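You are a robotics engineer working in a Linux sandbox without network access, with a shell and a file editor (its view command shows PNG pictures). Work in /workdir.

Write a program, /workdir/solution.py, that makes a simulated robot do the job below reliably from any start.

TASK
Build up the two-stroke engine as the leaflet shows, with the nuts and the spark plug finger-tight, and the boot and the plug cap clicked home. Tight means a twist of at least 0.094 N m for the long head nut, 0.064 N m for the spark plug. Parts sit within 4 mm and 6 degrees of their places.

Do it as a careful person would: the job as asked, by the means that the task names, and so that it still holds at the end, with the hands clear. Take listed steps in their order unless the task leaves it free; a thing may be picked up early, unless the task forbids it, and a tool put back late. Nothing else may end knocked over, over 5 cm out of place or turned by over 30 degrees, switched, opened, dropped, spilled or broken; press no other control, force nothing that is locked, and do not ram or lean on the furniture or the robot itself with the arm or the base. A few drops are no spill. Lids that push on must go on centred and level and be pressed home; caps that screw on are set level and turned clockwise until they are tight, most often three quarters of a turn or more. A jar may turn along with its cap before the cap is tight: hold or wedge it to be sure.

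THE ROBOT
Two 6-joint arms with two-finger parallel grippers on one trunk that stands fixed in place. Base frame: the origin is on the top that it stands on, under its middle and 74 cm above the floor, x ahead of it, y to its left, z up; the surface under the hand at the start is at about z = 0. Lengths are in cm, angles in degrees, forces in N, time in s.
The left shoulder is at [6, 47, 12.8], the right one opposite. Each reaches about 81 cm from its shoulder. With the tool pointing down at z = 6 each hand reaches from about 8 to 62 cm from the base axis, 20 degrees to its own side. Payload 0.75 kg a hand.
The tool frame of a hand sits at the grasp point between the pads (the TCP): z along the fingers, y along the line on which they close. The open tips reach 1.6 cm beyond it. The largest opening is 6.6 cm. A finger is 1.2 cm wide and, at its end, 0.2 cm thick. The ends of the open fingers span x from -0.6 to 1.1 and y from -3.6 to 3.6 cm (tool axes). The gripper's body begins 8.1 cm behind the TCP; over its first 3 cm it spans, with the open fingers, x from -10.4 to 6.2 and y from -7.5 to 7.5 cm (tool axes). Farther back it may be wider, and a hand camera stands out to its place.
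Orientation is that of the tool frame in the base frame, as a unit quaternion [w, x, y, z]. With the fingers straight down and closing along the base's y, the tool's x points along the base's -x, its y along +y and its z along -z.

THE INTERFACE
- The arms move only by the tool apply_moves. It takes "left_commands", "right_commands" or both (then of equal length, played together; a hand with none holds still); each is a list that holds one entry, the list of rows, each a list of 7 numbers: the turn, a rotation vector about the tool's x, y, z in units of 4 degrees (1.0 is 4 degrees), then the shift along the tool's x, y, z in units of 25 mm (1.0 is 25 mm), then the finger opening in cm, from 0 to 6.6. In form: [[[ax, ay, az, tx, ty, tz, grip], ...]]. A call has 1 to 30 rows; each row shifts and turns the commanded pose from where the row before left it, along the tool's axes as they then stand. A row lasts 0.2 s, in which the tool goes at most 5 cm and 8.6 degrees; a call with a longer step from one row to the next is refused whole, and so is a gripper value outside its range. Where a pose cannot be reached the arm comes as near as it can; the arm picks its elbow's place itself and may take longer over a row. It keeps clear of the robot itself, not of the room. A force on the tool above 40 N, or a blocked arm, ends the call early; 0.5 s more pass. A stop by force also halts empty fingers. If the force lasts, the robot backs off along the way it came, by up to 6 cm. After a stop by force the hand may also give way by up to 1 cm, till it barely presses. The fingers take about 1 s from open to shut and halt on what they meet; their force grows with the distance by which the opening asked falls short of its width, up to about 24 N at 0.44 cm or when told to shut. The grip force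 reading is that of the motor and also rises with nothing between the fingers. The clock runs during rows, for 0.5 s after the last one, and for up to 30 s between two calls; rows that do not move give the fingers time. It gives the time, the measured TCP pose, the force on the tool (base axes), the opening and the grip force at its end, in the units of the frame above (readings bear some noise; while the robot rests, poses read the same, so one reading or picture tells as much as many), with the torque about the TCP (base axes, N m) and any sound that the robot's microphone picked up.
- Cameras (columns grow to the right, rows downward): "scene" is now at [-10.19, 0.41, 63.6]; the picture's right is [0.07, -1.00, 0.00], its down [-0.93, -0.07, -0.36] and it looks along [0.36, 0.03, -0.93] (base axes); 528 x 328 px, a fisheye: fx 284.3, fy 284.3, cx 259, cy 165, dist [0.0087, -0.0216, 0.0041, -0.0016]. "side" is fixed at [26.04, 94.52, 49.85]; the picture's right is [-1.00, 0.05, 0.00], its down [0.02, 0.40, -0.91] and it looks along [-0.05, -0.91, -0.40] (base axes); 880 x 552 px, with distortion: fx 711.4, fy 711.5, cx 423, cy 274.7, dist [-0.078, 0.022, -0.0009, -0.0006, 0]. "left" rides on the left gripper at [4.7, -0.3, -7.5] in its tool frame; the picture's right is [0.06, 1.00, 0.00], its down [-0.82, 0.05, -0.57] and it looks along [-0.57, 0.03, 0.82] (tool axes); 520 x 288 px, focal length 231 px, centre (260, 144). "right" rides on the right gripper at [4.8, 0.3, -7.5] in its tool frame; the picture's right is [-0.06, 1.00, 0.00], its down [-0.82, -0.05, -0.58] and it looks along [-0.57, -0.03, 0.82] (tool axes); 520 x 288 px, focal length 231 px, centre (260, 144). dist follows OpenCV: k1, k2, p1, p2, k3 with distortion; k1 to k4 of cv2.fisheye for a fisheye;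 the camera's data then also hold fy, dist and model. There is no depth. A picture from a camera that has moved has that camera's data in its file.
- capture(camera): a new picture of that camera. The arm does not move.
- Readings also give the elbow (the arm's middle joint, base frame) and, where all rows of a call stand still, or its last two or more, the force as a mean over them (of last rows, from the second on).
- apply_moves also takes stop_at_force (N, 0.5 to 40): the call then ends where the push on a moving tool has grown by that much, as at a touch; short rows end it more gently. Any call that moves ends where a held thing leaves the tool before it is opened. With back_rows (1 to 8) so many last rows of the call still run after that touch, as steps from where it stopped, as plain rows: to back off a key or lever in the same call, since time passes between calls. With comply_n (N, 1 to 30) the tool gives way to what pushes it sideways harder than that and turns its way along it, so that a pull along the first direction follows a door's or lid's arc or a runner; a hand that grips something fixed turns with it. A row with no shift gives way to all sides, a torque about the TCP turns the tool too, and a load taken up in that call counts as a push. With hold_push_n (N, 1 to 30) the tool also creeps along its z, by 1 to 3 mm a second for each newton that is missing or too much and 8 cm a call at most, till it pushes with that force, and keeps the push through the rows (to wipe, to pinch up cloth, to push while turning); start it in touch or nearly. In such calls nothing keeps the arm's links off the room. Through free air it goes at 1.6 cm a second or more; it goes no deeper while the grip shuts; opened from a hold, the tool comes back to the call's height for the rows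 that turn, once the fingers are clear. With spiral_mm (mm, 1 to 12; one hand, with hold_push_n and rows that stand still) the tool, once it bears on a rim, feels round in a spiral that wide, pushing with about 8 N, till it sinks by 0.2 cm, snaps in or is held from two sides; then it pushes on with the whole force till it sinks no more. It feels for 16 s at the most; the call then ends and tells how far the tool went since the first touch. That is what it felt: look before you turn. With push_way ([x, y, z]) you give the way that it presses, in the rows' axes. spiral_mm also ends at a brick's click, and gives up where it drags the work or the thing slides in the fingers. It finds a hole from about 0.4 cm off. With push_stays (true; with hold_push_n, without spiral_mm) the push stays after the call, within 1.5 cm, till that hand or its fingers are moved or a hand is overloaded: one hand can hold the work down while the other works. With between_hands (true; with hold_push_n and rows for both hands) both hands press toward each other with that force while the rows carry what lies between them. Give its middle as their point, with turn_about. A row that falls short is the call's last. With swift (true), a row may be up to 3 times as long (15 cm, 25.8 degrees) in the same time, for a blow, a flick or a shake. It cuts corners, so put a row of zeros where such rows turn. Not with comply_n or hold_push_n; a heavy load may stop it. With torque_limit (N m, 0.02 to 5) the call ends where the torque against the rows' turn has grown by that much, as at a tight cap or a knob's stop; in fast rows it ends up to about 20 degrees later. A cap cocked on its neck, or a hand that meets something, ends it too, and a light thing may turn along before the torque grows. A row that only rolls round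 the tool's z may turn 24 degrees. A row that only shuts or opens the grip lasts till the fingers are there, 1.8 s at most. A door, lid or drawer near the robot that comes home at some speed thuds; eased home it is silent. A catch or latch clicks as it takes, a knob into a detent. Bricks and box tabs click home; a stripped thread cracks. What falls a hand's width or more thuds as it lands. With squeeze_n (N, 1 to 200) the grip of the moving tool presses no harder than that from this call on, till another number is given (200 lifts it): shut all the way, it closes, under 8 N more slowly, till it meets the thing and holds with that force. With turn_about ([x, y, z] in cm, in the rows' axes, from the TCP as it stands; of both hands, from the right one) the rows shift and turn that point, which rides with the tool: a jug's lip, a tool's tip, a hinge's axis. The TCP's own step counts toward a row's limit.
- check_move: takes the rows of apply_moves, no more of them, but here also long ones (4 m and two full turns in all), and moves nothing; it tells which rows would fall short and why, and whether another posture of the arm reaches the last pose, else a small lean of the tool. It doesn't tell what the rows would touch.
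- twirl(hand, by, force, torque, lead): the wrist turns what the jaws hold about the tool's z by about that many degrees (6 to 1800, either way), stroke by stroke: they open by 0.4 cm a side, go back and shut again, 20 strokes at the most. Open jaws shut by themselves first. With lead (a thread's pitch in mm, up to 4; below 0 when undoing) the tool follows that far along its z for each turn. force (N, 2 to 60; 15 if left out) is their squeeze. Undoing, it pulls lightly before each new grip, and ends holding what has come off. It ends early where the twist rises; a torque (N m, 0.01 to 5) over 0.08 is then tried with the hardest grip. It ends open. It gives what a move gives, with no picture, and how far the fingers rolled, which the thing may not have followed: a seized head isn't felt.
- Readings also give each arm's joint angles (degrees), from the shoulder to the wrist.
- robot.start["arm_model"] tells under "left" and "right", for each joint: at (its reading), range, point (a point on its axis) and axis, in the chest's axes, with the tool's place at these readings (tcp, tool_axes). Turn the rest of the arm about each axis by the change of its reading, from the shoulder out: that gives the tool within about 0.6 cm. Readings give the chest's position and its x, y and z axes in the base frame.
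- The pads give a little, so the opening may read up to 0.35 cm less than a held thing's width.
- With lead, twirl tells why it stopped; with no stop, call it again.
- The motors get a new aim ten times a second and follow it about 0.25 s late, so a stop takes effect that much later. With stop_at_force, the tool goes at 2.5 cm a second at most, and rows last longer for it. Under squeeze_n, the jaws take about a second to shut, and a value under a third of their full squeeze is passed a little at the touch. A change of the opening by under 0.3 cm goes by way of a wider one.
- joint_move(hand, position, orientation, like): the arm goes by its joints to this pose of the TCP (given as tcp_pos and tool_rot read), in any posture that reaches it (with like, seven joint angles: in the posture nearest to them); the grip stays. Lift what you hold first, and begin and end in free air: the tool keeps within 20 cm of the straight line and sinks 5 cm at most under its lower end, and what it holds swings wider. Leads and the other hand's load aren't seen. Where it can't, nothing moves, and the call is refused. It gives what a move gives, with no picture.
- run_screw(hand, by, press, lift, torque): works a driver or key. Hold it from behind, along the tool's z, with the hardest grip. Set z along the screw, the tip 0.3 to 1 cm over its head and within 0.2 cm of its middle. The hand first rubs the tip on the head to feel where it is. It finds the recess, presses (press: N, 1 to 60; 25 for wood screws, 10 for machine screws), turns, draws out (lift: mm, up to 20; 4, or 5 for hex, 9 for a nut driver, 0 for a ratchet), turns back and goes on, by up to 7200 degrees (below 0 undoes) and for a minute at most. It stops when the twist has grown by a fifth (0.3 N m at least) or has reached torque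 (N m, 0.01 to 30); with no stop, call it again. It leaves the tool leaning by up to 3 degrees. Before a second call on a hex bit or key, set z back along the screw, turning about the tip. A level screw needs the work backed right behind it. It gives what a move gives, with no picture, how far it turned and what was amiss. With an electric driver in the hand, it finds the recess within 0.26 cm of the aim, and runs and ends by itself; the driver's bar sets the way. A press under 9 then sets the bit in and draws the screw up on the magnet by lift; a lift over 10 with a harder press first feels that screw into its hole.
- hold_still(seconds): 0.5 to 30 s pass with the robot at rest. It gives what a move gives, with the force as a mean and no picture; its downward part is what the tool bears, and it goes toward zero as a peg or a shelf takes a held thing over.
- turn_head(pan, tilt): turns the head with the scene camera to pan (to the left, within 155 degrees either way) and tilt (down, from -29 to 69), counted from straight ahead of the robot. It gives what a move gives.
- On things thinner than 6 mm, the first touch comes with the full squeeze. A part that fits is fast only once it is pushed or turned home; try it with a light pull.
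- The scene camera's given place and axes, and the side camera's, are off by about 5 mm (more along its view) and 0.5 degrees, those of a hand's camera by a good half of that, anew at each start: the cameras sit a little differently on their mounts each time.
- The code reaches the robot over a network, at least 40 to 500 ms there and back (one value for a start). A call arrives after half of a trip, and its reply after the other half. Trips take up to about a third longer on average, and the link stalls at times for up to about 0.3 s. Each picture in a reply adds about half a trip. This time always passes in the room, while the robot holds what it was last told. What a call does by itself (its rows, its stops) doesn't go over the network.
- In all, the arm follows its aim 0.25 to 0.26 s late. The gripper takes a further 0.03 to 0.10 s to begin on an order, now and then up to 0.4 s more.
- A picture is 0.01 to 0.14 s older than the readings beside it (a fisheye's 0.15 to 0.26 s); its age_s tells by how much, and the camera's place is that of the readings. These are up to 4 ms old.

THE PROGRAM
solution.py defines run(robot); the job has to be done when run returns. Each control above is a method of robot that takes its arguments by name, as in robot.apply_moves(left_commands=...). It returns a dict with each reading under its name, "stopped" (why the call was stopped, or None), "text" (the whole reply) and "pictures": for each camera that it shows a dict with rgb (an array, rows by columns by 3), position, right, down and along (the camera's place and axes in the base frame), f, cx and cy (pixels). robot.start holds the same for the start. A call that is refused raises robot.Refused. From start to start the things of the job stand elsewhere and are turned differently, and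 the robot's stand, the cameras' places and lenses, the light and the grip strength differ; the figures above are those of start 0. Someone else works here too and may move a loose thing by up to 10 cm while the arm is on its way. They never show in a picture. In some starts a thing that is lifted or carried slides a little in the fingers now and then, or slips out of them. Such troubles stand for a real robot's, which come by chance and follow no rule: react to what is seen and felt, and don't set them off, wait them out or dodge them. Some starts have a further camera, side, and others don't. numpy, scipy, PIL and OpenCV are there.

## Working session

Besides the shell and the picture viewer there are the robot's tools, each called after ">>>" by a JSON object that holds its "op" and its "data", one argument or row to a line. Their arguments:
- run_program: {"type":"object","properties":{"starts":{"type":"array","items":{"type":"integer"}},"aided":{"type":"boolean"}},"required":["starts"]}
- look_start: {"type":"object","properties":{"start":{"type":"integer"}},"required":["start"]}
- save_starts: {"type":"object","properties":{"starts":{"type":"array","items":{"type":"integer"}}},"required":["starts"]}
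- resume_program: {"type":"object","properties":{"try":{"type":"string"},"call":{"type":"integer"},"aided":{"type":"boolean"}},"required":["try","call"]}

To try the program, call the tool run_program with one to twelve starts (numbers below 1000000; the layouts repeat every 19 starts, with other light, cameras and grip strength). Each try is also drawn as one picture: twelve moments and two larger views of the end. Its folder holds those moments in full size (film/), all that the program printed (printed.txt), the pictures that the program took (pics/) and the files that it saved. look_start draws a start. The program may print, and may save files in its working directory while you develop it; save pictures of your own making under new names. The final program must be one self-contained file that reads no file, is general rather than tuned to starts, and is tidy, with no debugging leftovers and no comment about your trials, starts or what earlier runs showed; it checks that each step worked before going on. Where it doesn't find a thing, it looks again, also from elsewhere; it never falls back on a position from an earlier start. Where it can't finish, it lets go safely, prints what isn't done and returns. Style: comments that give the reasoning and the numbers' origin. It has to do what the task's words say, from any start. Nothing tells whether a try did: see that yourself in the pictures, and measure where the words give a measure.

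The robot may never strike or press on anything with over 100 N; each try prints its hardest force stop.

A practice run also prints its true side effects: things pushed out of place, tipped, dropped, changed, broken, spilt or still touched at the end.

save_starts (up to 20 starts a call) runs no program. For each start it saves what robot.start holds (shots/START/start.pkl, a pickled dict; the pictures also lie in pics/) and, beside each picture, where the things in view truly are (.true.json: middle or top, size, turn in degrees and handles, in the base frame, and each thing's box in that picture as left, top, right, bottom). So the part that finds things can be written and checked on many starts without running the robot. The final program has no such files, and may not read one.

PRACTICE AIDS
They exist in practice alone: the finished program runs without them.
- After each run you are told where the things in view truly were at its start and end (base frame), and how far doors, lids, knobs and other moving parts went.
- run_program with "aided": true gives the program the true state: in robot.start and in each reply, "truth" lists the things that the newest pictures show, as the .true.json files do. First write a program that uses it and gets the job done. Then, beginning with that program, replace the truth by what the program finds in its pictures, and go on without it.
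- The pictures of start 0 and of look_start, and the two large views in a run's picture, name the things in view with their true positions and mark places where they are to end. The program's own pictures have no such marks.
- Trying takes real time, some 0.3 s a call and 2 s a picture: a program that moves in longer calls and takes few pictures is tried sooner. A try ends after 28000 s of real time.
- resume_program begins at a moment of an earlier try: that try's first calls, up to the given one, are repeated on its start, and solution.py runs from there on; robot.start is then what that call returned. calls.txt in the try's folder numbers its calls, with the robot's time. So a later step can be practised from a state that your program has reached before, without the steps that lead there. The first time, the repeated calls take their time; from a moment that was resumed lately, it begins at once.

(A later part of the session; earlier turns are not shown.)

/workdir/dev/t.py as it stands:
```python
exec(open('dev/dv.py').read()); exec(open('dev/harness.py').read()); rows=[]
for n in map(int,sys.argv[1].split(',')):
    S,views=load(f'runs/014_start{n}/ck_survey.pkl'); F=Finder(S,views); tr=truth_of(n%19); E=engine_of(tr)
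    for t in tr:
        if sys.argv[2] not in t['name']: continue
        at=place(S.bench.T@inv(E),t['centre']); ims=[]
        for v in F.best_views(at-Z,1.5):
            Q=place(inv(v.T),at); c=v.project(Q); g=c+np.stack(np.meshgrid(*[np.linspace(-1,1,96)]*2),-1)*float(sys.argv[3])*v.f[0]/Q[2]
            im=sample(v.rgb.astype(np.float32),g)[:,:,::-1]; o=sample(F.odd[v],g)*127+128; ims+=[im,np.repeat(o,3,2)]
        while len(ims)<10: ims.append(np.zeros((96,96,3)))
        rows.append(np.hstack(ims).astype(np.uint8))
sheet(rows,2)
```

```bash
cd /workdir; python dev/tf.py 28,34,26 2>&1 | grep -A1 -E "start|seed (spark|nut)|MISS|BAD|nut s=" | grep -v '^--' | cut -c1-150; python dev/t.py 28,26,35,36 "spark" 5; cp dev/v.png dev/v1.png; python dev/t.py 34,28 nut 3
```

```text
start 28 prep 2.2 bench err [-0.13 -0.24 -0.02]
  seed barrel [40.99 15.3   0.88] 5 0.91
  seed spark plug [ 46.4  -43.2   -0.02] 3 0.46
      [0.16 0.97]
  seed spark plug [47.2  -7.2   0.88] 5 -0.19
  seed spark plug [ 51.67 -40.54   1.04] 3 -0.19
  seed spark plug [22.4   6.82 -0.02] 5 -0.2
   MISSING spark plug 1
  seed nut [ 46.4  -43.41   2.26] 4 0.77
      [ 0.11 -1.    0.13  1.    0.03  0.03  0.06 -0.04]
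  seed nut [47.2  -7.41  0.88] 5 0.76
      [ 0.34  1.    0.32 -1.  ]
  seed nut [ 52.   -41.6    2.26] 4 0.73
      [ 0.27 -1.    0.27  1.    0.18 -0.    0.15 -0.  ]
  seed nut [22.61  6.99  0.88] 5 0.63
      [ 0.41  1.    0.36 -1.  ]
  seed nut [ 36.8  -36.61   0.88] 5 0.49
      [ 0.25  1.    0.22 -1.  ]
  seed nut [49.66 14.27  0.63] 5 0.21
  seed nut [44.02 11.24  3.16] 5 0.09
   nut s=0.60 d=0.19 tilt 1/0 yaw -38/-39 at [22.53  7.2   1.95] 1.8s
   nut s=0.56 d=0.11 tilt 2/0 yaw -86/91 at [47.36 -7.03  2.01] 1.8s
   BAD nut s=0.49 d=0.05 tilt 180/0 yaw -88/0 at [ 52.29 -41.35   1.18] 1.8s
   nut s=0.40 d=0.11 tilt 0/0 yaw -51/-60 at [ 37.06 -36.27   2.05] 1.8s
    time 14.5
start 34 prep 1.6 bench err [ 0.21 -0.18 -0.02]
  seed barrel [41.3  25.39  0.88] 5 0.81
  seed spark plug [ 50.8  -16.    -0.02] 5 0.82
      [0.26 1.  ]
  seed spark plug [ 37.99 -30.19   1.94] 5 0.16
  seed spark plug [ 22.37 -12.91   1.94] 5 -0.24
  seed spark plug [44.8  -7.62  0.88] 5 -0.34
   spark plug s=0.50 d=0.20 tilt 1/0 yaw -45/-144 at [ 50.45 -15.69   3.27] 0.8s
  seed nut [ 23.6  -13.6    0.88] 5 0.9
      [ 0.29  1.    0.25 -1.    0.14  0.08  0.13 -0.16]
  seed nut [44.8  -7.79  0.88] 5 0.69
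      [ 0.26  1.    0.27 -1.  ]
  seed nut [ 42.99 -30.19   0.88] 5 0.5
      [ 0.23  1.    0.2  -1.    0.14  0.04  0.13 -0.05]
  seed nut [18.61 39.75  0.62] 5 0.48
      [ 0.24 -0.05  0.18  0.06]
  seed nut [ 39.81 -21.41   0.88] 5 0.27
      [ 0.22  1.    0.17 -0.06  0.19 -1.    0.1  -0.07]
  seed nut [42.74 31.39  1.52] 5 0.23
  seed nut [39.2  18.19  0.88] 5 0.19
   nut s=0.56 d=0.18 tilt 3/0 yaw -68/7 at [ 23.45 -13.42   1.97] 2.3s
   BAD nut s=0.47 d=0.13 tilt 179/0 yaw -73/107 at [44.75 -7.64  1.99] 2.3s
   BAD nut s=0.38 d=52.22 tilt 93/0 yaw -32/7 at [19.63 38.74  0.35] 2.3s
   nut s=0.38 d=0.10 tilt 2/0 yaw -63/-138 at [ 43.1  -29.9    2.08] 2.3s
    time 11.5
start 26 prep 1.8 bench err [-0.38  0.27 -0.02]
  seed barrel [42.8  21.72  0.88] 5 1
  seed spark plug [ 49.69 -10.21   1.04] 5 1
      [0.16 0.16 0.19 0.12]
  seed spark plug [39.07  5.11  1.94] 5 0.24
  seed spark plug [34.16 -6.74  1.94] 5 -0.05
  seed spark plug [ 37.97 -19.31   1.94] 5 -0.5
   BAD spark plug s=0.49 d=0.40 tilt 83/72 yaw -2/108 at [ 46.54 -10.3    1.75] 1.0s
  seed nut [ 31.2  -13.2    0.88] 5 0.88
      [ 0.33  1.    0.31 -1.    0.08  0.  ]
  seed nut [ 39.2  -20.     0.88] 5 0.8
      [ 0.31  1.    0.28 -1.    0.06  0.    0.04 -0.  ]
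  seed nut [38.4   4.61  0.88] 5 0.78
      [ 0.32  1.    0.28 -1.    0.13  0.03  0.12  0.04]
  seed nut [ 36.4  -11.79   0.88] 5 0.7
      [ 0.32  1.    0.27 -1.  ]
  seed nut [ 45.42 -10.38   0.63] 5 0.29
  seed nut [40.92 27.5   1.53] 5 0.25
  seed nut [46.35 18.14  0.63] 5 0.16
   nut s=0.60 d=0.05 tilt 1/0 yaw -75/-13 at [ 31.49 -13.61   2.05] 2.0s
   nut s=0.55 d=0.11 tilt 1/0 yaw -80/100 at [38.91  4.12  1.99] 2.0s
   nut s=0.55 d=0.05 tilt 1/0 yaw -44/-103 at [ 39.4  -20.3    2.05] 2.0s
   nut s=0.53 d=0.05 tilt 1/0 yaw -64/-126 at [ 36.7  -12.11   2.05] 2.0s
    time 11.9
```

View /workdir/dev/v1.png

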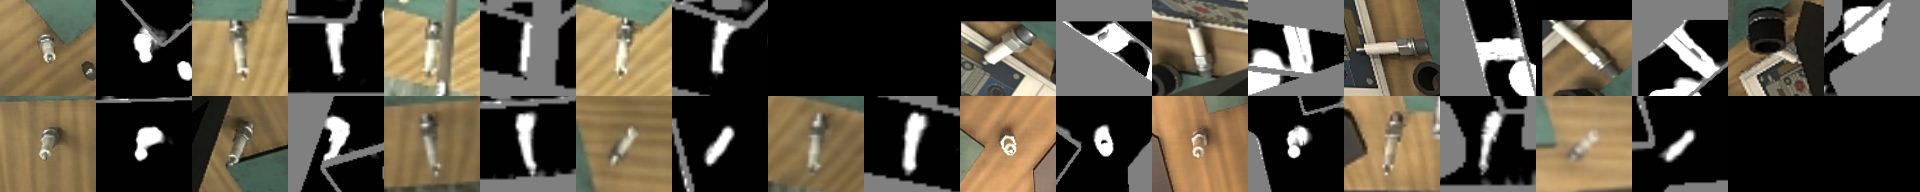

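View /workdir/dev/v.png

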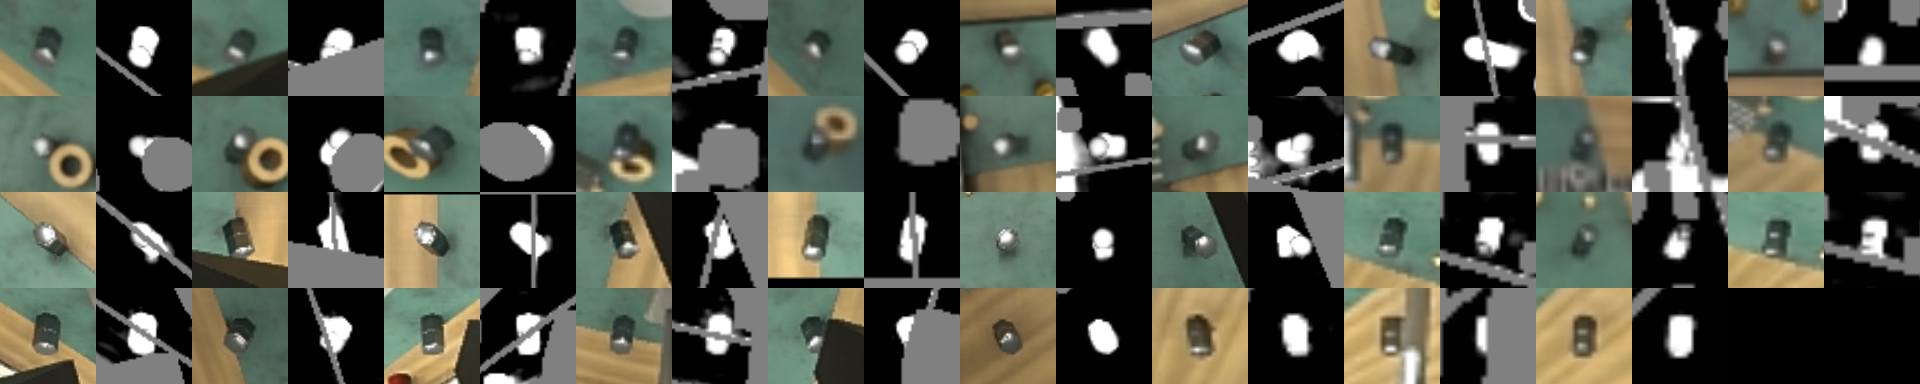

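```bash
cd /workdir; cut -c1-260 runs/013_start8/printed.txt | head -130
```

```text
[2 760s] screw nut left -15 range 180 [-55.54  27.47  48.83  12.34 104.11 -87.61]
[5 771s] [-0.03  0.02 -0.    0.18  0.12 -0.03]
[6 775s] turn (True, array([ 0.06,  0.46, -0.92, -0.28,  0.81, -0.09])) w 1.26 13.1 F [-10.1   9.3   0. ] T [-0.01 -0.2   0.14] 24.19 [([36.6, 9.0, 23.0], -179.0, 0)]
[7 779s] back (True, array([-0.07,  0.55, -1.16,  0.12,  0.57, -0.21])) w 2.5 0.1 F [-8.9 13.9 -7.2] T [-0.03  0.06 -0.13] 24.13 [([36.6, 9.0, 23.0], -179.0, 0)]
[8 784s] turn (True, array([ 0.06,  0.92, -1.96, -0.09,  1.59, -0.16])) w 1.27 11.1 F [-11.3   8.9  -0.2] T [-0.06  0.02  0.08] 24.08 [([36.6, 9.0, 22.9], 1.0, 0)]
[11 788s] 0.3734718341884982 [36.59  9.01 22.97] [([36.6, 9.0, 22.9], 1.0, 0)]
[11 788s] screw nut left 0 range 300 [ -49.41   29.75   44.04   -3.09  107.9  -145.06]
[17 813s] [-0.12  0.08  0.26  0.03  0.18 -0.05]
[18 819s] turn (True, array([-0.  ,  0.04, -0.76, -0.01,  0.64,  0.22])) w 1.23 10.2 F [ 0.6 -1.5  0.4] T [-0.09 -0.11  0.16] 23.78 [([36.6, 9.0, 22.8], 62.0, 0)]
[19 825s] back (True, array([-0.17,  0.42, -1.55,  0.  ,  0.95, -0.45])) w 2.46 0.1 F [ 11.7 -13.7   6.7] T [ 0.06  0.   -0.05] 23.71 [([36.6, 9.0, 22.8], 62.0, 0)]
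[20 829s] turn (True, array([ 0.1 ,  0.38, -1.64, -0.07,  0.82,  0.24])) w 1.27 11.7 F [ 1.8 -3.2  3.4] T [-0.14 -0.03  0.05] 23.63 [([36.6, 9.0, 22.8], 122.0, 0)]
[21 836s] back (True, array([-0.08,  0.4 , -1.59, -0.11,  1.11, -0.36])) w 2.49 0.1 F [ 3.8 -4.6  3. ] T [ 0.1   0.   -0.07] 23.67 [([36.6, 9.0, 22.8], 121.0, 0)]
[22 841s] turn (True, array([ 0.09,  0.19, -1.39, -0.03,  0.64,  0.21])) w 1.26 10.7 F [-8.4  8.8 -2.3] T [-0.14 -0.07  0.1 ] 23.59 [([36.6, 9.0, 22.7], -178.0, 0)]
[23 847s] back (True, array([-0.1 ,  0.21, -1.5 , -0.11,  0.9 , -0.54])) w 2.48 0.0 F [  9.1 -11.1   4.6] T [-0.01  0.11 -0.12] 23.45 [([36.6, 9.0, 22.7], -179.0, 0)]
[24 852s] turn (True, array([ 0.04,  0.3 , -1.71,  0.01,  0.99, -0.13])) w 1.28 10.6 F [-8.8  8.9 -2.6] T [-0.11 -0.15  0.07] 23.43 [([36.6, 9.0, 22.6], -119.0, 0)]
[25 859s] back (True, array([-0.13,  0.6 , -2.01, -0.13,  1.47, -0.27])) w 2.49 0.0 F [ 12.2 -14.    7.2] T [ 0.04  0.12 -0.08] 23.53 [([36.6, 9.0, 22.6], -119.0, 0)]
[26 865s] turn (True, array([ 0.02,  0.42, -1.81,  0.17,  0.79,  0.23])) w 1.27 11.4 F [  7.6 -11.2  11.4] T [0.03 0.14 0.04] 23.48 [([36.6, 9.0, 22.5], -58.0, 0)]
[27 871s] back (True, array([-0.14,  0.37, -1.73, -0.12,  1.23, -0.13])) w 2.44 0.0 F [ 7.7 -8.3  3.9] T [ 0.1   0.02 -0.06] 23.38 [([36.6, 9.0, 22.5], -59.0, 0)]
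[28 878s] turn (True, array([-0.  ,  0.43, -1.95,  0.08,  1.22,  0.24])) w 1.4 17.4 F [ 7.2 -8.3  8.5] T [0.16 0.08 0.21] 23.32 [([36.6, 9.0, 22.4], 20.0, 0)]
[29 884s] back (True, array([-0.03,  0.43, -1.79, -0.01,  1.18, -0.25])) w 2.5 0.1 F [ 2.3 -3.4  1.8] T [ 0.1   0.02 -0.08] 23.39 [([36.6, 9.0, 22.4], 20.0, 0)]
   [30] stopped in row 5 (left hand): the torque grew by the amount asked; the commanded pose is now the measured one
[30 886s] turn (False, array([  0.05,   0.42,  -1.77,   0.09,   1.29, 247.63])) w 1.27 15.1 F [-1.  2.  0.] T [ 0.1   0.03 -0.04] 23.4 [([36.6, 9.0, 22.4], 14.0, 0)]
[31 887s] more 1 w 1.27 33.3 F [ 1.3 -2.1  1. ] T [ 0.12 -0.02  0.29] 23.4 [-0.03 -0.    0.    0.08  0.02  1.14] [([36.6, 9.0, 22.4], 14.0, 0)]
[32 888s] more 2 w 1.27 32.8 F [-1.5  0.7  0.1] T [ 0.03 -0.08  0.3 ] 23.39 [-0.03 -0.01  0.    0.1   0.01  1.  ] [([36.6, 9.0, 22.4], 13.0, 0)]
[33 890s] more 3 w 1.27 32.9 F [-0.2 -1.1  0.2] T [ 0.06 -0.09  0.3 ] 23.39 [-0.04 -0.01  0.01  0.1   0.01  1.23] [([36.6, 9.0, 22.4], 12.0, 0)]
[34 891s] more 5 w 1.27 33.2 F [-3.4  2.6 -1. ] T [-0.14 -0.12  0.37] 23.4 [-0.03 -0.01  0.02  0.1   0.01  0.99] [([36.6, 9.0, 22.4], 10.0, 0)]
[35 892s] more 10 w 1.27 32.8 F [-1.4 -0.5  0.2] T [-0.19  0.11  0.4 ] 23.4 [-0.   -0.02  0.04  0.01  0.02  1.4 ] [([36.6, 9.0, 22.4], 5.0, 0)]
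[36 893s] more 20 w 1.25 33.2 F [-10.    9.7  -2.9] T [-0.14 -0.15  0.43] 23.4 [ 0.03 -0.05  0.09  0.1  -0.08  1.54] [([36.6, 9.0, 22.4], 0.0, 0)]
[37 895s] more 40 w 1.33 33.3 F [ 1.5 -4.7  5.2] T [0.06 0.15 0.31] 23.4 [ 0.23 -0.08  0.15  0.05 -0.6   1.33] [([36.6, 9.0, 22.4], -1.0, 0)]
[40 898s] 0.08958844267242469 [36.59  9.01 22.97] [([36.6, 9.0, 22.4], -1.0, 0)]
[40 898s] spark plug left lean 25.0 3.48 0 0.3
[45 918s] hover spark plug 0.7604755190543667 [ 22.9  -10.61   4.33] [([22.9, -10.6, 4.3], 147.0, 0)] [0.02 0.02 0.03 0.11 0.11 0.56]
[46 921s] line miss [-0.02  0.02 -0.08  0.13 -0.03 -0.01]
[48 925s] settled [ 0.02 -0.03  0.13 -0.32 -0.14 -0.03]
[49 926s] width 0.94 32.7 of 1.08
[51 929s] lift miss [ 0.02 -0.14  0.43 -0.39 -0.08  0.04] local [-0.02 -0.13 -0.05  0.12  0.12 -0.11] in hand 0.6781501209385966 [ 0.05 -0.02 -0.09 -0.2   0.15 -0.14] [0.03 0.02 0.05 0.39 0.26 0.7 ]
[58 955s] [-0.    0.03 -0.11  0.16  0.18 -0.01]
[59 957s] press 0 [ 0.02  0.04  0.65 -0.04  0.16  0.19] [ 8.3 -5.5  5.3] [([34.5, 6.5, 23.6], 89.0, 0)]
[60 958s] press 3 [ 0.03  0.06  0.65  0.15 -0.04  0.11] [-7.4  5.9 -6.5] [([34.5, 6.5, 23.6], 89.0, 0)]
[61 960s] press 6 [ 0.03  0.07  0.63  0.34 -0.07 -0.2 ] [ 7.2 -7.3 10. ] [([34.5, 6.5, 23.6], 89.0, 0)]
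[62 960s]    look 0.690116891035912 [ 0.05  0.04  0.67  0.23 -0.13 -0.12] [([34.5, 6.5, 23.6], 89.0, 0)] [34.59  6.47 23.88]
[63 964s] twist (True, array([ 0.12,  0.16, -0.2 , -0.28,  0.17,  0.15]), np.float64(19.872712318950487)) [  0.06   0.03   0.66   0.5   -0.22 -19.99] [-1.2  0.2  1.4] [-0.15 -0.05  0.03] 0.94
[67 969s] released 0.5392303321528326 [ 0.02  0.08  0.   -0.24 -0.05 -0.04] [([34.5, 6.5, 23.6], 69.0, 0)]
[67 969s] screw spark plug left -15 range 180 [-58.94  36.48  30.04  13.33 116.84 -97.  ]
[71 983s] [-0.14  0.07  0.06  0.12  0.04 -0.19]
[72 990s] turn (True, array([ 0.36, -0.31,  0.29, -0.18, -0.11, -0.04])) w 0.95 16.4 F [-15.1  11.8   0.1] T [-0.01 -0.09  0.15] 25.67 [([34.5, 6.5, 23.6], -111.0, 0)]
[73 993s] back (True, array([-0.03,  0.4 , -0.85, -0.13,  0.43, -0.23])) w 2.27 0.0 F [-9.7 15.8 -9.7] T [-0.01  0.12 -0.1 ] 25.77 [([34.5, 6.5, 23.6], -111.0, 0)]
[74 1000s] turn (True, array([ 0.38, -0.16,  0.09, -0.1 , -0.01, -0.03])) w 0.97 9.0 F [-4.4  3.1  0.6] T [ 0.04 -0.01  0.18] 25.71 [([34.5, 6.5, 23.5], 71.0, 0)]
[75 1003s] back (True, array([-0.12,  0.23, -0.43,  0.12,  0.24, -0.24])) w 2.28 0.0 F [-9.9 15.3 -8.9] T [ 0.    0.08 -0.1 ] 25.8 [([34.5, 6.5, 23.5], 71.0, 0)]
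[76 1010s] turn (True, array([ 0.35,  0.14, -0.5 ,  0.03,  0.39,  0.06])) w 1.0 8.9 F [-13.2  11.6  -1.5] T [ 0.   -0.06  0.18] 25.7 [([34.5, 6.5, 23.5], -106.0, 0)]
[77 1014s] back (True, array([-0.14,  0.87, -1.64,  0.07,  1.06, -0.15])) w 2.28 0.1 F [-9.8 15.8 -9.8] T [-0.07  0.06 -0.12] 25.68 [([34.5, 6.5, 23.5], -106.0, 0)]
[78 1019s] turn (True, array([ 0.44,  0.33, -0.7 , -0.15,  0.61,  0.15])) w 0.94 18.5 F [-12.5   9.8   0.2] T [-0.04 -0.05  0.16] 25.64 [([34.5, 6.5, 23.4], 76.0, 0)]
[79 1022s] back (True, array([-0.14,  0.72, -1.2 ,  0.04,  0.58, -0.42])) w 2.27 0.1 F [-10.2  15.9  -8.4] T [-0.05  0.09 -0.08] 25.76 [([34.5, 6.5, 23.4], 76.0, 0)]
[80 1028s] turn (True, array([ 0.3 , -0.11, -0.01,  0.14, -0.08, -0.14])) w 1.0 8.7 F [-13.9  10.6  -0.3] T [-0.04 -0.09  0.15] 25.63 [([34.5, 6.5, 23.3], -98.0, 0)]
[81 1032s] back (True, array([-0.14,  0.69, -1.43, -0.1 ,  0.71, -0.34])) w 2.24 0.1 F [-9.5 15.7 -8.5] T [-0.02  0.04 -0.07] 25.54 [([34.5, 6.5, 23.3], -98.0, 0)]
[82 1038s] turn (True, array([ 0.43,  0.58, -1.23, -0.11,  0.89, -0.17])) w 0.94 18.7 F [-13.3  11.   -1.2] T [-0.07 -0.11  0.16] 25.5 [([34.5, 6.6, 23.3], 83.0, 0)]
[83 1042s] back (True, array([-0.25,  0.01, -0.11, -0.21, -0.09, -0.26])) w 2.23 0.0 F [-10.1  15.6  -9.4] T [-0.07  0.09 -0.1 ] 25.59 [([34.5, 6.6, 23.3], 83.0, 0)]
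[84 1048s] turn (True, array([ 0.43,  0.45, -1.05,  0.06,  0.7 , -0.14])) w 0.97 9.1 F [-13.7  10.4  -1.2] T [-0.03 -0.11  0.12] 25.5 [([34.5, 6.6, 23.2], -96.0, 0)]
[85 1052s] back (True, array([-0.14,  0.56, -1.06, -0.03,  0.55, -0.36])) w 2.28 0.0 F [-9.9 15.3 -9.1] T [-0.01  0.13 -0.11] 25.5 [([34.5, 6.6, 23.2], -96.0, 0)]
   [86] stopped in row 14 (left hand): the torque grew by the amount asked; the commanded pose is now the measured one
[86 1059s] turn (False, array([ 0.35,  0.34, -0.68, -0.09,  0.38,  0.02])) w 0.91 18.5 F [ 4.3 -3.9  3.5] T [ 0.07 -0.03 -0.04] 25.47 [([34.5, 6.6, 23.1], 90.0, 0)]
[87 1060s] more 1 w 0.95 32.9 F [-10.2  10.6  -3.9] T [-0.1  -0.1   0.27] 25.47 [-0.01  0.33 -0.59 -0.    0.49  0.48] [([34.5, 6.6, 23.1], 90.0, 0)]
[88 1061s] more 2 w 0.95 33.1 F [-11.6  11.7  -6.1] T [-0.06 -0.12  0.28] 25.47 [ 0.02  0.46 -0.79 -0.09  0.66  0.59] [([34.5, 6.6, 23.1], 89.0, 0)]
[89 1062s] more 3 w 0.89 32.4 F [-12.8  13.1  -5.9] T [0.05 0.08 0.33] 25.48 [ 0.03  0.58 -0.99 -0.12  0.8   0.67] [([34.5, 6.6, 23.1], 89.0, 0)]
[90 1063s] more 5 w 0.92 32.9 F [-13.   13.4  -6. ] T [-0.04 -0.12  0.3 ] 25.48 [ 0.    0.48 -0.82 -0.08  0.64  0.74] [([34.5, 6.6, 23.1], 88.0, 0)]
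[91 1064s] more 10 w 0.92 32.8 F [-12.4  11.7  -4.6] T [-0.05 -0.09  0.28] 25.47 [-0.06  0.87 -1.54 -0.08  1.15  0.67] [([34.5, 6.6, 23.1], 88.0, 0)]
[92 1066s] more 20 w 0.88 32.9 F [-10.3  12.4  -3.7] T [-0.1  -0.07  0.19] 25.45 [-0.15  0.55 -1.08 -0.03  0.76  0.47] [([34.5, 6.6, 23.1], 88.0, 0)]
   [93] left hand out of reach, approached as far as the arm can: row 3 (row 3: joint 5 at its end (1 is at the shoulder); short by 0.1 cm and 3.0 degrees)
[93 1067s] more 40 w 0.94 33.2 F [  6.1 -10.4   4.2] T [-0.24 -0.14  0.37] 25.43 [0. 0. 0. 0. 0. 0.] [([34.5, 6.6, 23.1], 88.0, 0)]
   [95] left hand out of reach, approached as far as the arm can: row 1 (row 1: joint 5 at its end (1 is at the shoulder); short by 0.6 cm and 2.0 degrees)
[96 1070s] 0.27208377329756583 [34.61  6.53 23.48] [([34.5, 6.6, 23.1], 88.0, 0)]
[97 1070s] [34.61  6.53 23.21]
[97 1070s] plug cap left lean 25.0 4.24 120 0.5
[101 1087s] hover plug cap 0.7102331313052195 [  6.83 -19.27   2.7 ] [([6.8, -19.3, 2.7], -174.0, 0)] [0.04 0.04 0.05 0.42 0.4  0.99]
[102 1090s] line miss [-0.02 -0.03 -0.3  -0.01  0.09  0.06]
[104 1094s] settled [-0.03 -0.07  0.12 -0.3   0.14  0.03]
[105 1096s] width 1.71 33.1 of 1.84
[107 1098s] lift miss [-0.09 -0.    0.44 -0.38  0.03 -0.28] local [ 0.   -0.14  0.25 -0.07 -0.09  0.03] in hand 0.6420943252330346 [ 0.1  -0.01  0.04 -0.14 -1.09 -0.09] [0.06 0.03 0.06 0.49 0.88 0.73]
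[114 1117s] [ 0.06 -0.05  0.18 -0.05 -0.18  1.  ]
[115 1119s] press 3.3 0 [ 0.08 -0.06  3.23 -0.17 -0.05  0.05] [ 0.4  0.3 -0.9] [([34.6, 6.6, 28.6], -170.0, 1)]
[116 1121s] press 2.5 0 [ 0.   -0.04  2.63 -0.26 -0.28 -0.18] [ 1.3 -1.4  1.3] [([34.5, 6.6, 28.0], -171.0, 1)]
[117 1123s] press 1.5 0 [-0.02 -0.04  1.69 -0.28 -0.27  0.11] [ 6.9 -7.5  8.2] [([34.5, 6.6, 27.0], -170.0, 1)]
[118 1125s] press 0.7 0 [-0.01 -0.04  0.63 -0.01  0.07 -0.06] [10.  -8.1  7.6] [([34.5, 6.6, 25.9], -170.0, 1)]
[119 1127s] press 0.3 0 [-0.02 -0.03  0.27 -0.03  0.07 -0.16] [10.  -7.2  8.7] [([34.5, 6.6, 25.6], -171.0, 1)]
[120 1128s] press 0 0 [-0.05 -0.02  0.07 -0.16 -0.01  0.04] [-2.9  3.7 -2. ] [([34.5, 6.6, 25.4], -170.0, 1)]
[121 1130s] press 0 4 [-0.03  0.03  0.03  0.11 -0.23 -0.17] [-5.5  4.1 -0.7] [([34.5, 6.7, 25.4], -171.0, 1)]
[122 1131s] press -0.3 4 [-0.03  0.03  0.03 -0.02 -0.4  -0.01] [-2.6  2.7  4. ] [([34.5, 6.7, 25.4], -171.0, 1)]
   [123] heard: snap
[123 1133s] press -0.3 8 [-0.07  0.01 -0.08  0.04 -0.35 -0.  ] [-2.8  1.7  7.3] [([34.5, 6.6, 25.3], -171.0, 1)]
[127 1139s] released 0.749515152080347 [ 0.02 -0.02  0.    0.09  0.1   0.01] [([34.5, 6.6, 25.3], -171.0, 0)]
```

```bash
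cd /workdir; wc -l src/*.py dev/*.py; cat src/a_geometry.py
```

```text
   228 src/a_geometry.py
   214 src/b_vision.py
   117 src/c_things.py
    87 src/d_belief.py
   211 src/e_arm.py
   227 src/f_scene.py
   114 src/g_finding.py
   199 src/h_parts.py
    88 src/i_hands.py
    18 dev/ba.py
    59 dev/ba2.py
    30 dev/cam.py
   115 dev/common.py
    29 dev/dv.py
    16 dev/e1.py
    35 dev/e2.py
    46 dev/e3.py
    54 dev/fing.py
    58 dev/harness.py
   129 dev/lib0.py
    11 dev/m.py
   179 dev/mock.py
    24 dev/model0.py
    56 dev/model1.py
    11 dev/mont.py
    15 dev/sheet.py
    18 dev/show.py
    12 dev/t.py
    20 dev/t2.py
     9 dev/t3.py
    13 dev/tab.py
    18 dev/tf.py
    25 dev/x1.py
    20 dev/x2.py
    56 dev/x3.py
     9 dev/x4.py
  2570 total
import functools
import itertools
from dataclasses import dataclass

import cv2
import numpy as np
from scipy.spatial import ConvexHull, cKDTree
from scipy.spatial.transform import Rotation


class Trouble(Exception):
    """A step did not work."""


# ======================================================================================
# Poses. A pose is a 4 x 4 matrix; lengths are in cm and angles in degrees throughout.
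# ======================================================================================

X, Y, Z = np.eye(3)


def length(v):
    return np.sqrt(np.einsum("...i,...i", v, v))


def unit(v):
    return v / np.maximum(length(v), 1e-12)[..., None]


def turn(rotvec):
    """The rotation matrix of a rotation vector in degrees."""
    return cv2.Rodrigues(np.radians(np.asarray(rotvec, float)))[0]


def rotvec(R):
    return np.degrees(Rotation.from_matrix(R[:3, :3]).as_rotvec())


def pose(p=(0, 0, 0), R=None):
    T = np.eye(4)
    T[:3, 3] = p
    if R is not None:
        T[:3, :3] = R
    return T


def inv(T):
    return pose(-T[:3, :3].T @ T[:3, 3], T[:3, :3].T)


def place(T, points):
    return np.asarray(points, float) @ T[:3, :3].T + T[:3, 3]


def nudged(T, d):
    """T shifted by d[:3] and turned about its own origin by d[3:], both in the outer axes."""
    return pose(T[:3, 3] + d[:3], turn(d[3:]) @ T[:3, :3])


def offset(T, T0):
    """The d for which nudged(T0, d) is T."""
    return np.r_[T[:3, 3] - T0[:3, 3], rotvec(T[:3, :3] @ T0[:3, :3].T)]


def angle(a, b):
    return np.degrees(np.arccos(np.clip(unit(a) @ unit(b), -1, 1)))


def swing(a, b):
    """The shortest rotation that takes the direction a to b."""
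    return turn(unit(np.cross(a, b) + 1e-9 * X) * angle(a, b))


# ======================================================================================
# Shapes. Every thing is a set of convex solids, some with bores along the thing's z.
# ======================================================================================

def thinned(points, spacing):
    """The first of the points in each cube of that size."""
    return points[np.sort(np.unique(np.floor(points / spacing), axis=0, return_index=True)[1])]


def through_box(low, high, eye, rays):
    """The numbers of the rays whose lines pass through a box."""
    inverse_rays = 1 / (np.ascontiguousarray(rays.T) + 1e-12)
    a, b = (low - eye)[:, None] * inverse_rays, (high - eye)[:, None] * inverse_rays
    return np.nonzero(np.minimum(a, b).max(0) <= np.maximum(a, b).min(0))[0]


class Solid:
    """The convex hull of some points. bores are (x, y, radius); paint names the colour."""

    def __init__(self, points, paint, bores=(), edged=True):
        self.hull = hull = ConvexHull(points)
        self.points = np.asarray(points, float)[hull.vertices]
        self.paint, self.bores, self.edged = paint, bores, edged
        self.planes = np.unique(hull.equations.round(5), axis=0)
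        self.low, self.high = self.points.min(0), self.points.max(0)

    def edges(self, step):
        """Rows of point, direction, the two faces' normals and length along every edge."""
        hull, rows = self.hull, []
        for i, j in itertools.product(range(len(hull.simplices)), range(3)):
            other = hull.neighbors[i, j]
            n1, n2 = hull.equations[i, :3], hull.equations[other, :3]
            if other < i or n1 @ n2 > 0.9999:
                continue
            a, b = hull.points[np.delete(hull.simplices[i], j)]
            count = int(np.ceil(length(b - a) / step))
            rows += [[*(a + (b - a) * (k + 0.5) / count), *unit(b - a), *n1, *n2, length(b - a) / count] for k in range(count)]
        for x, y, r in self.bores:
            count = max(16, int(2 * np.pi * r / step))
            for (z, n), a in itertools.product(((self.low[2], -1), (self.high[2], 1)),
                                               np.arange(count) * 2 * np.pi / count):
                c, s = np.cos(a), np.sin(a)
                rows.append([x + r * c, y + r * s, z, -s, c, 0, 0, 0, n, -c, -s, 0, 2 * np.pi * r / count])
        return np.array(rows)

    @functools.cache
    def skin(self, spacing):
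        """Points all over the surface, at most about spacing apart, corners first."""
        points = [self.points]
        for corners in self.hull.points[self.hull.simplices]:
            a, b, c = corners[np.argsort(-length(corners[[1, 2, 0]] - corners[[2, 0, 1]]))]
            u, v = np.meshgrid(*(np.linspace(0, 1, 2 + int(2 * length(p - a) / spacing)) for p in (b, c)))
            u, v = u[u + v < 1.001], v[u + v < 1.001]
            points.append(a + np.outer(u, b - a) + np.outer(v, c - a))
        return thinned(np.vstack(points), spacing)

    def entry(self, eye, rays):
        """How far along each ray, in units of its length, it enters the solid (inf: never)."""
        near, result = through_box(self.low, self.high, eye, rays), np.full(len(rays), np.inf)
        if not len(near):
            return result
        with np.errstate(divide="ignore", invalid="ignore"):
            slope = rays[near] @ self.planes[:, :3].T
            t = -(self.planes[:, :3] @ eye + self.planes[:, 3]) / slope
        enter = np.where(slope < 0, t, 0).max(1)
        leave = np.where(slope >= 0, t, np.inf).min(1)
        for x, y, r in self.bores:
            o, d = eye[:2] - (x, y), rays[near, :2]
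            a, b = (d * d).sum(1) + 1e-12, d @ o
            root = np.sqrt(np.maximum(b * b - a * (o @ o - r * r), 0))
            enter = np.where((enter > (-b - root) / a) & (enter < (root - b) / a), (root - b) / a, enter)
        result[near] = np.where(enter < leave, enter, np.inf)
        return result


def ring(r, sides=24, x=0, y=0, phase=0):
    a = np.arange(sides) * 2 * np.pi / sides + np.radians(phase)
    return np.c_[x + r * np.cos(a), y + r * np.sin(a)]


def prism(outline, z0, z1, paint, **more):
    return Solid([(x, y, z) for x, y in outline for z in (z0, z1)], paint, **more)


def box(x0, x1, y0, y1, z0, z1, paint, **more):
    return prism([(x0, y0), (x1, y0), (x1, y1), (x0, y1)], z0, z1, paint, **more)


def plate(width, length, corner, z0, z1, paint, **more):
    """A plate about the z axis, width along x and length along y, with round corners."""
    arc = ring(corner, 20)[:6] + (width / 2 - corner, length / 2 - corner)
    return prism([p * s for p in arc for s in ((1, 1), (1, -1), (-1, 1), (-1, -1))], z0, z1, paint, **more)


def lathe(profile, paint, at=(0, 0), sides=24, axis=2, phase=0, **more):
    """A turned solid from (radius, height) pairs; with axis 0 it lies along x, at (y, z)."""
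    points = np.array([(x, y, h) for r, h in profile for x, y in ring(r, sides, *at, phase)])
    return Solid(points if axis == 2 else points[:, [2, 0, 1]], paint, **more)


def rod(r, h0, h1, paint, at=(0, 0), **more):
    return lathe([(r, h0), (r, h1)], paint, at, **more)


class Shape:
    """Solids in one frame, with their edges sampled every step cm."""

    def __init__(self, solids, step=0.25):
        self.solids = solids
        parts = [s.edges(step) if s.edged else np.zeros((0, 13)) for s in solids]
        rows = np.vstack(parts)
        self.owner = np.repeat(np.arange(len(parts)), [len(p) for p in parts])
        self.edge, self.tangent, self.n1, self.n2 = (rows[:, i:i + 3] for i in (0, 3, 6, 9))
        self.length = rows[:, 12]
        # Faces that meet at over 37 degrees show a crease; flatter edges show only as an outline.
        self.crease = (self.n1 * self.n2).sum(1) < 0.8
        self.points = np.vstack([s.points for s in solids])
        self.low, self.high = self.points.min(0), self.points.max(0)
        self.middle, self.radius = (self.low + self.high) / 2, length(self.high - self.low) / 2

    @functools.cache
    def skin(self, spacing):
        return thinned(np.vstack([s.skin(spacing) for s in self.solids]), spacing)

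    @functools.cache
    def faces(self):
        """For each face on which the shape can lie still: its outward normal, and by how many
        degrees the shape may be tipped before it falls over."""
        volumes = [s.hull.volume for s in self.solids]
        mass = np.average([(s.low + s.high) / 2 for s in self.solids], 0, volumes)
        planes, faces = np.unique(ConvexHull(self.points).equations.round(4), axis=0), []
        for *normal, d in planes:
            height = -(mass @ normal + d)
            inward = -(planes[:, :3] @ (mass + height * np.array(normal)) + planes[:, 3])
            slant = length(np.cross(planes[:, :3], normal))
            tip = np.degrees(np.arctan2((inward[slant > 0.01] / slant[slant > 0.01]).min(), height))
            faces += [(unit(np.array(normal)), tip)] * bool(tip > 0)
        return sorted(faces, key=lambda face: -face[1])

    def holds(self, point):
        return any((s.planes[:, :3] @ point + s.planes[:, 3]).max() < 0.3 for s in self.solids)

    def facing(self, eye):
        """The numbers of the edge samples that can show from eye (in the shape's frame)."""
        a, b = ((eye - self.edge) * self.n1).sum(1) > 0, ((eye - self.edge) * self.n2).sum(1) > 0
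        return np.nonzero((a != b) | (self.crease & a))[0]

    def entry(self, eye, rays):
        """The distance to the first solid on each ray, and that solid's number."""
        depth, which = np.full(len(rays), np.inf), np.zeros(len(rays), int)
        near = through_box(self.low, self.high, eye, rays)
        if len(near):
            each = np.array([s.entry(eye, rays[near]) for s in self.solids])
            depth[near], which[near] = each.min(0), each.argmin(0)
        return depth, which
```

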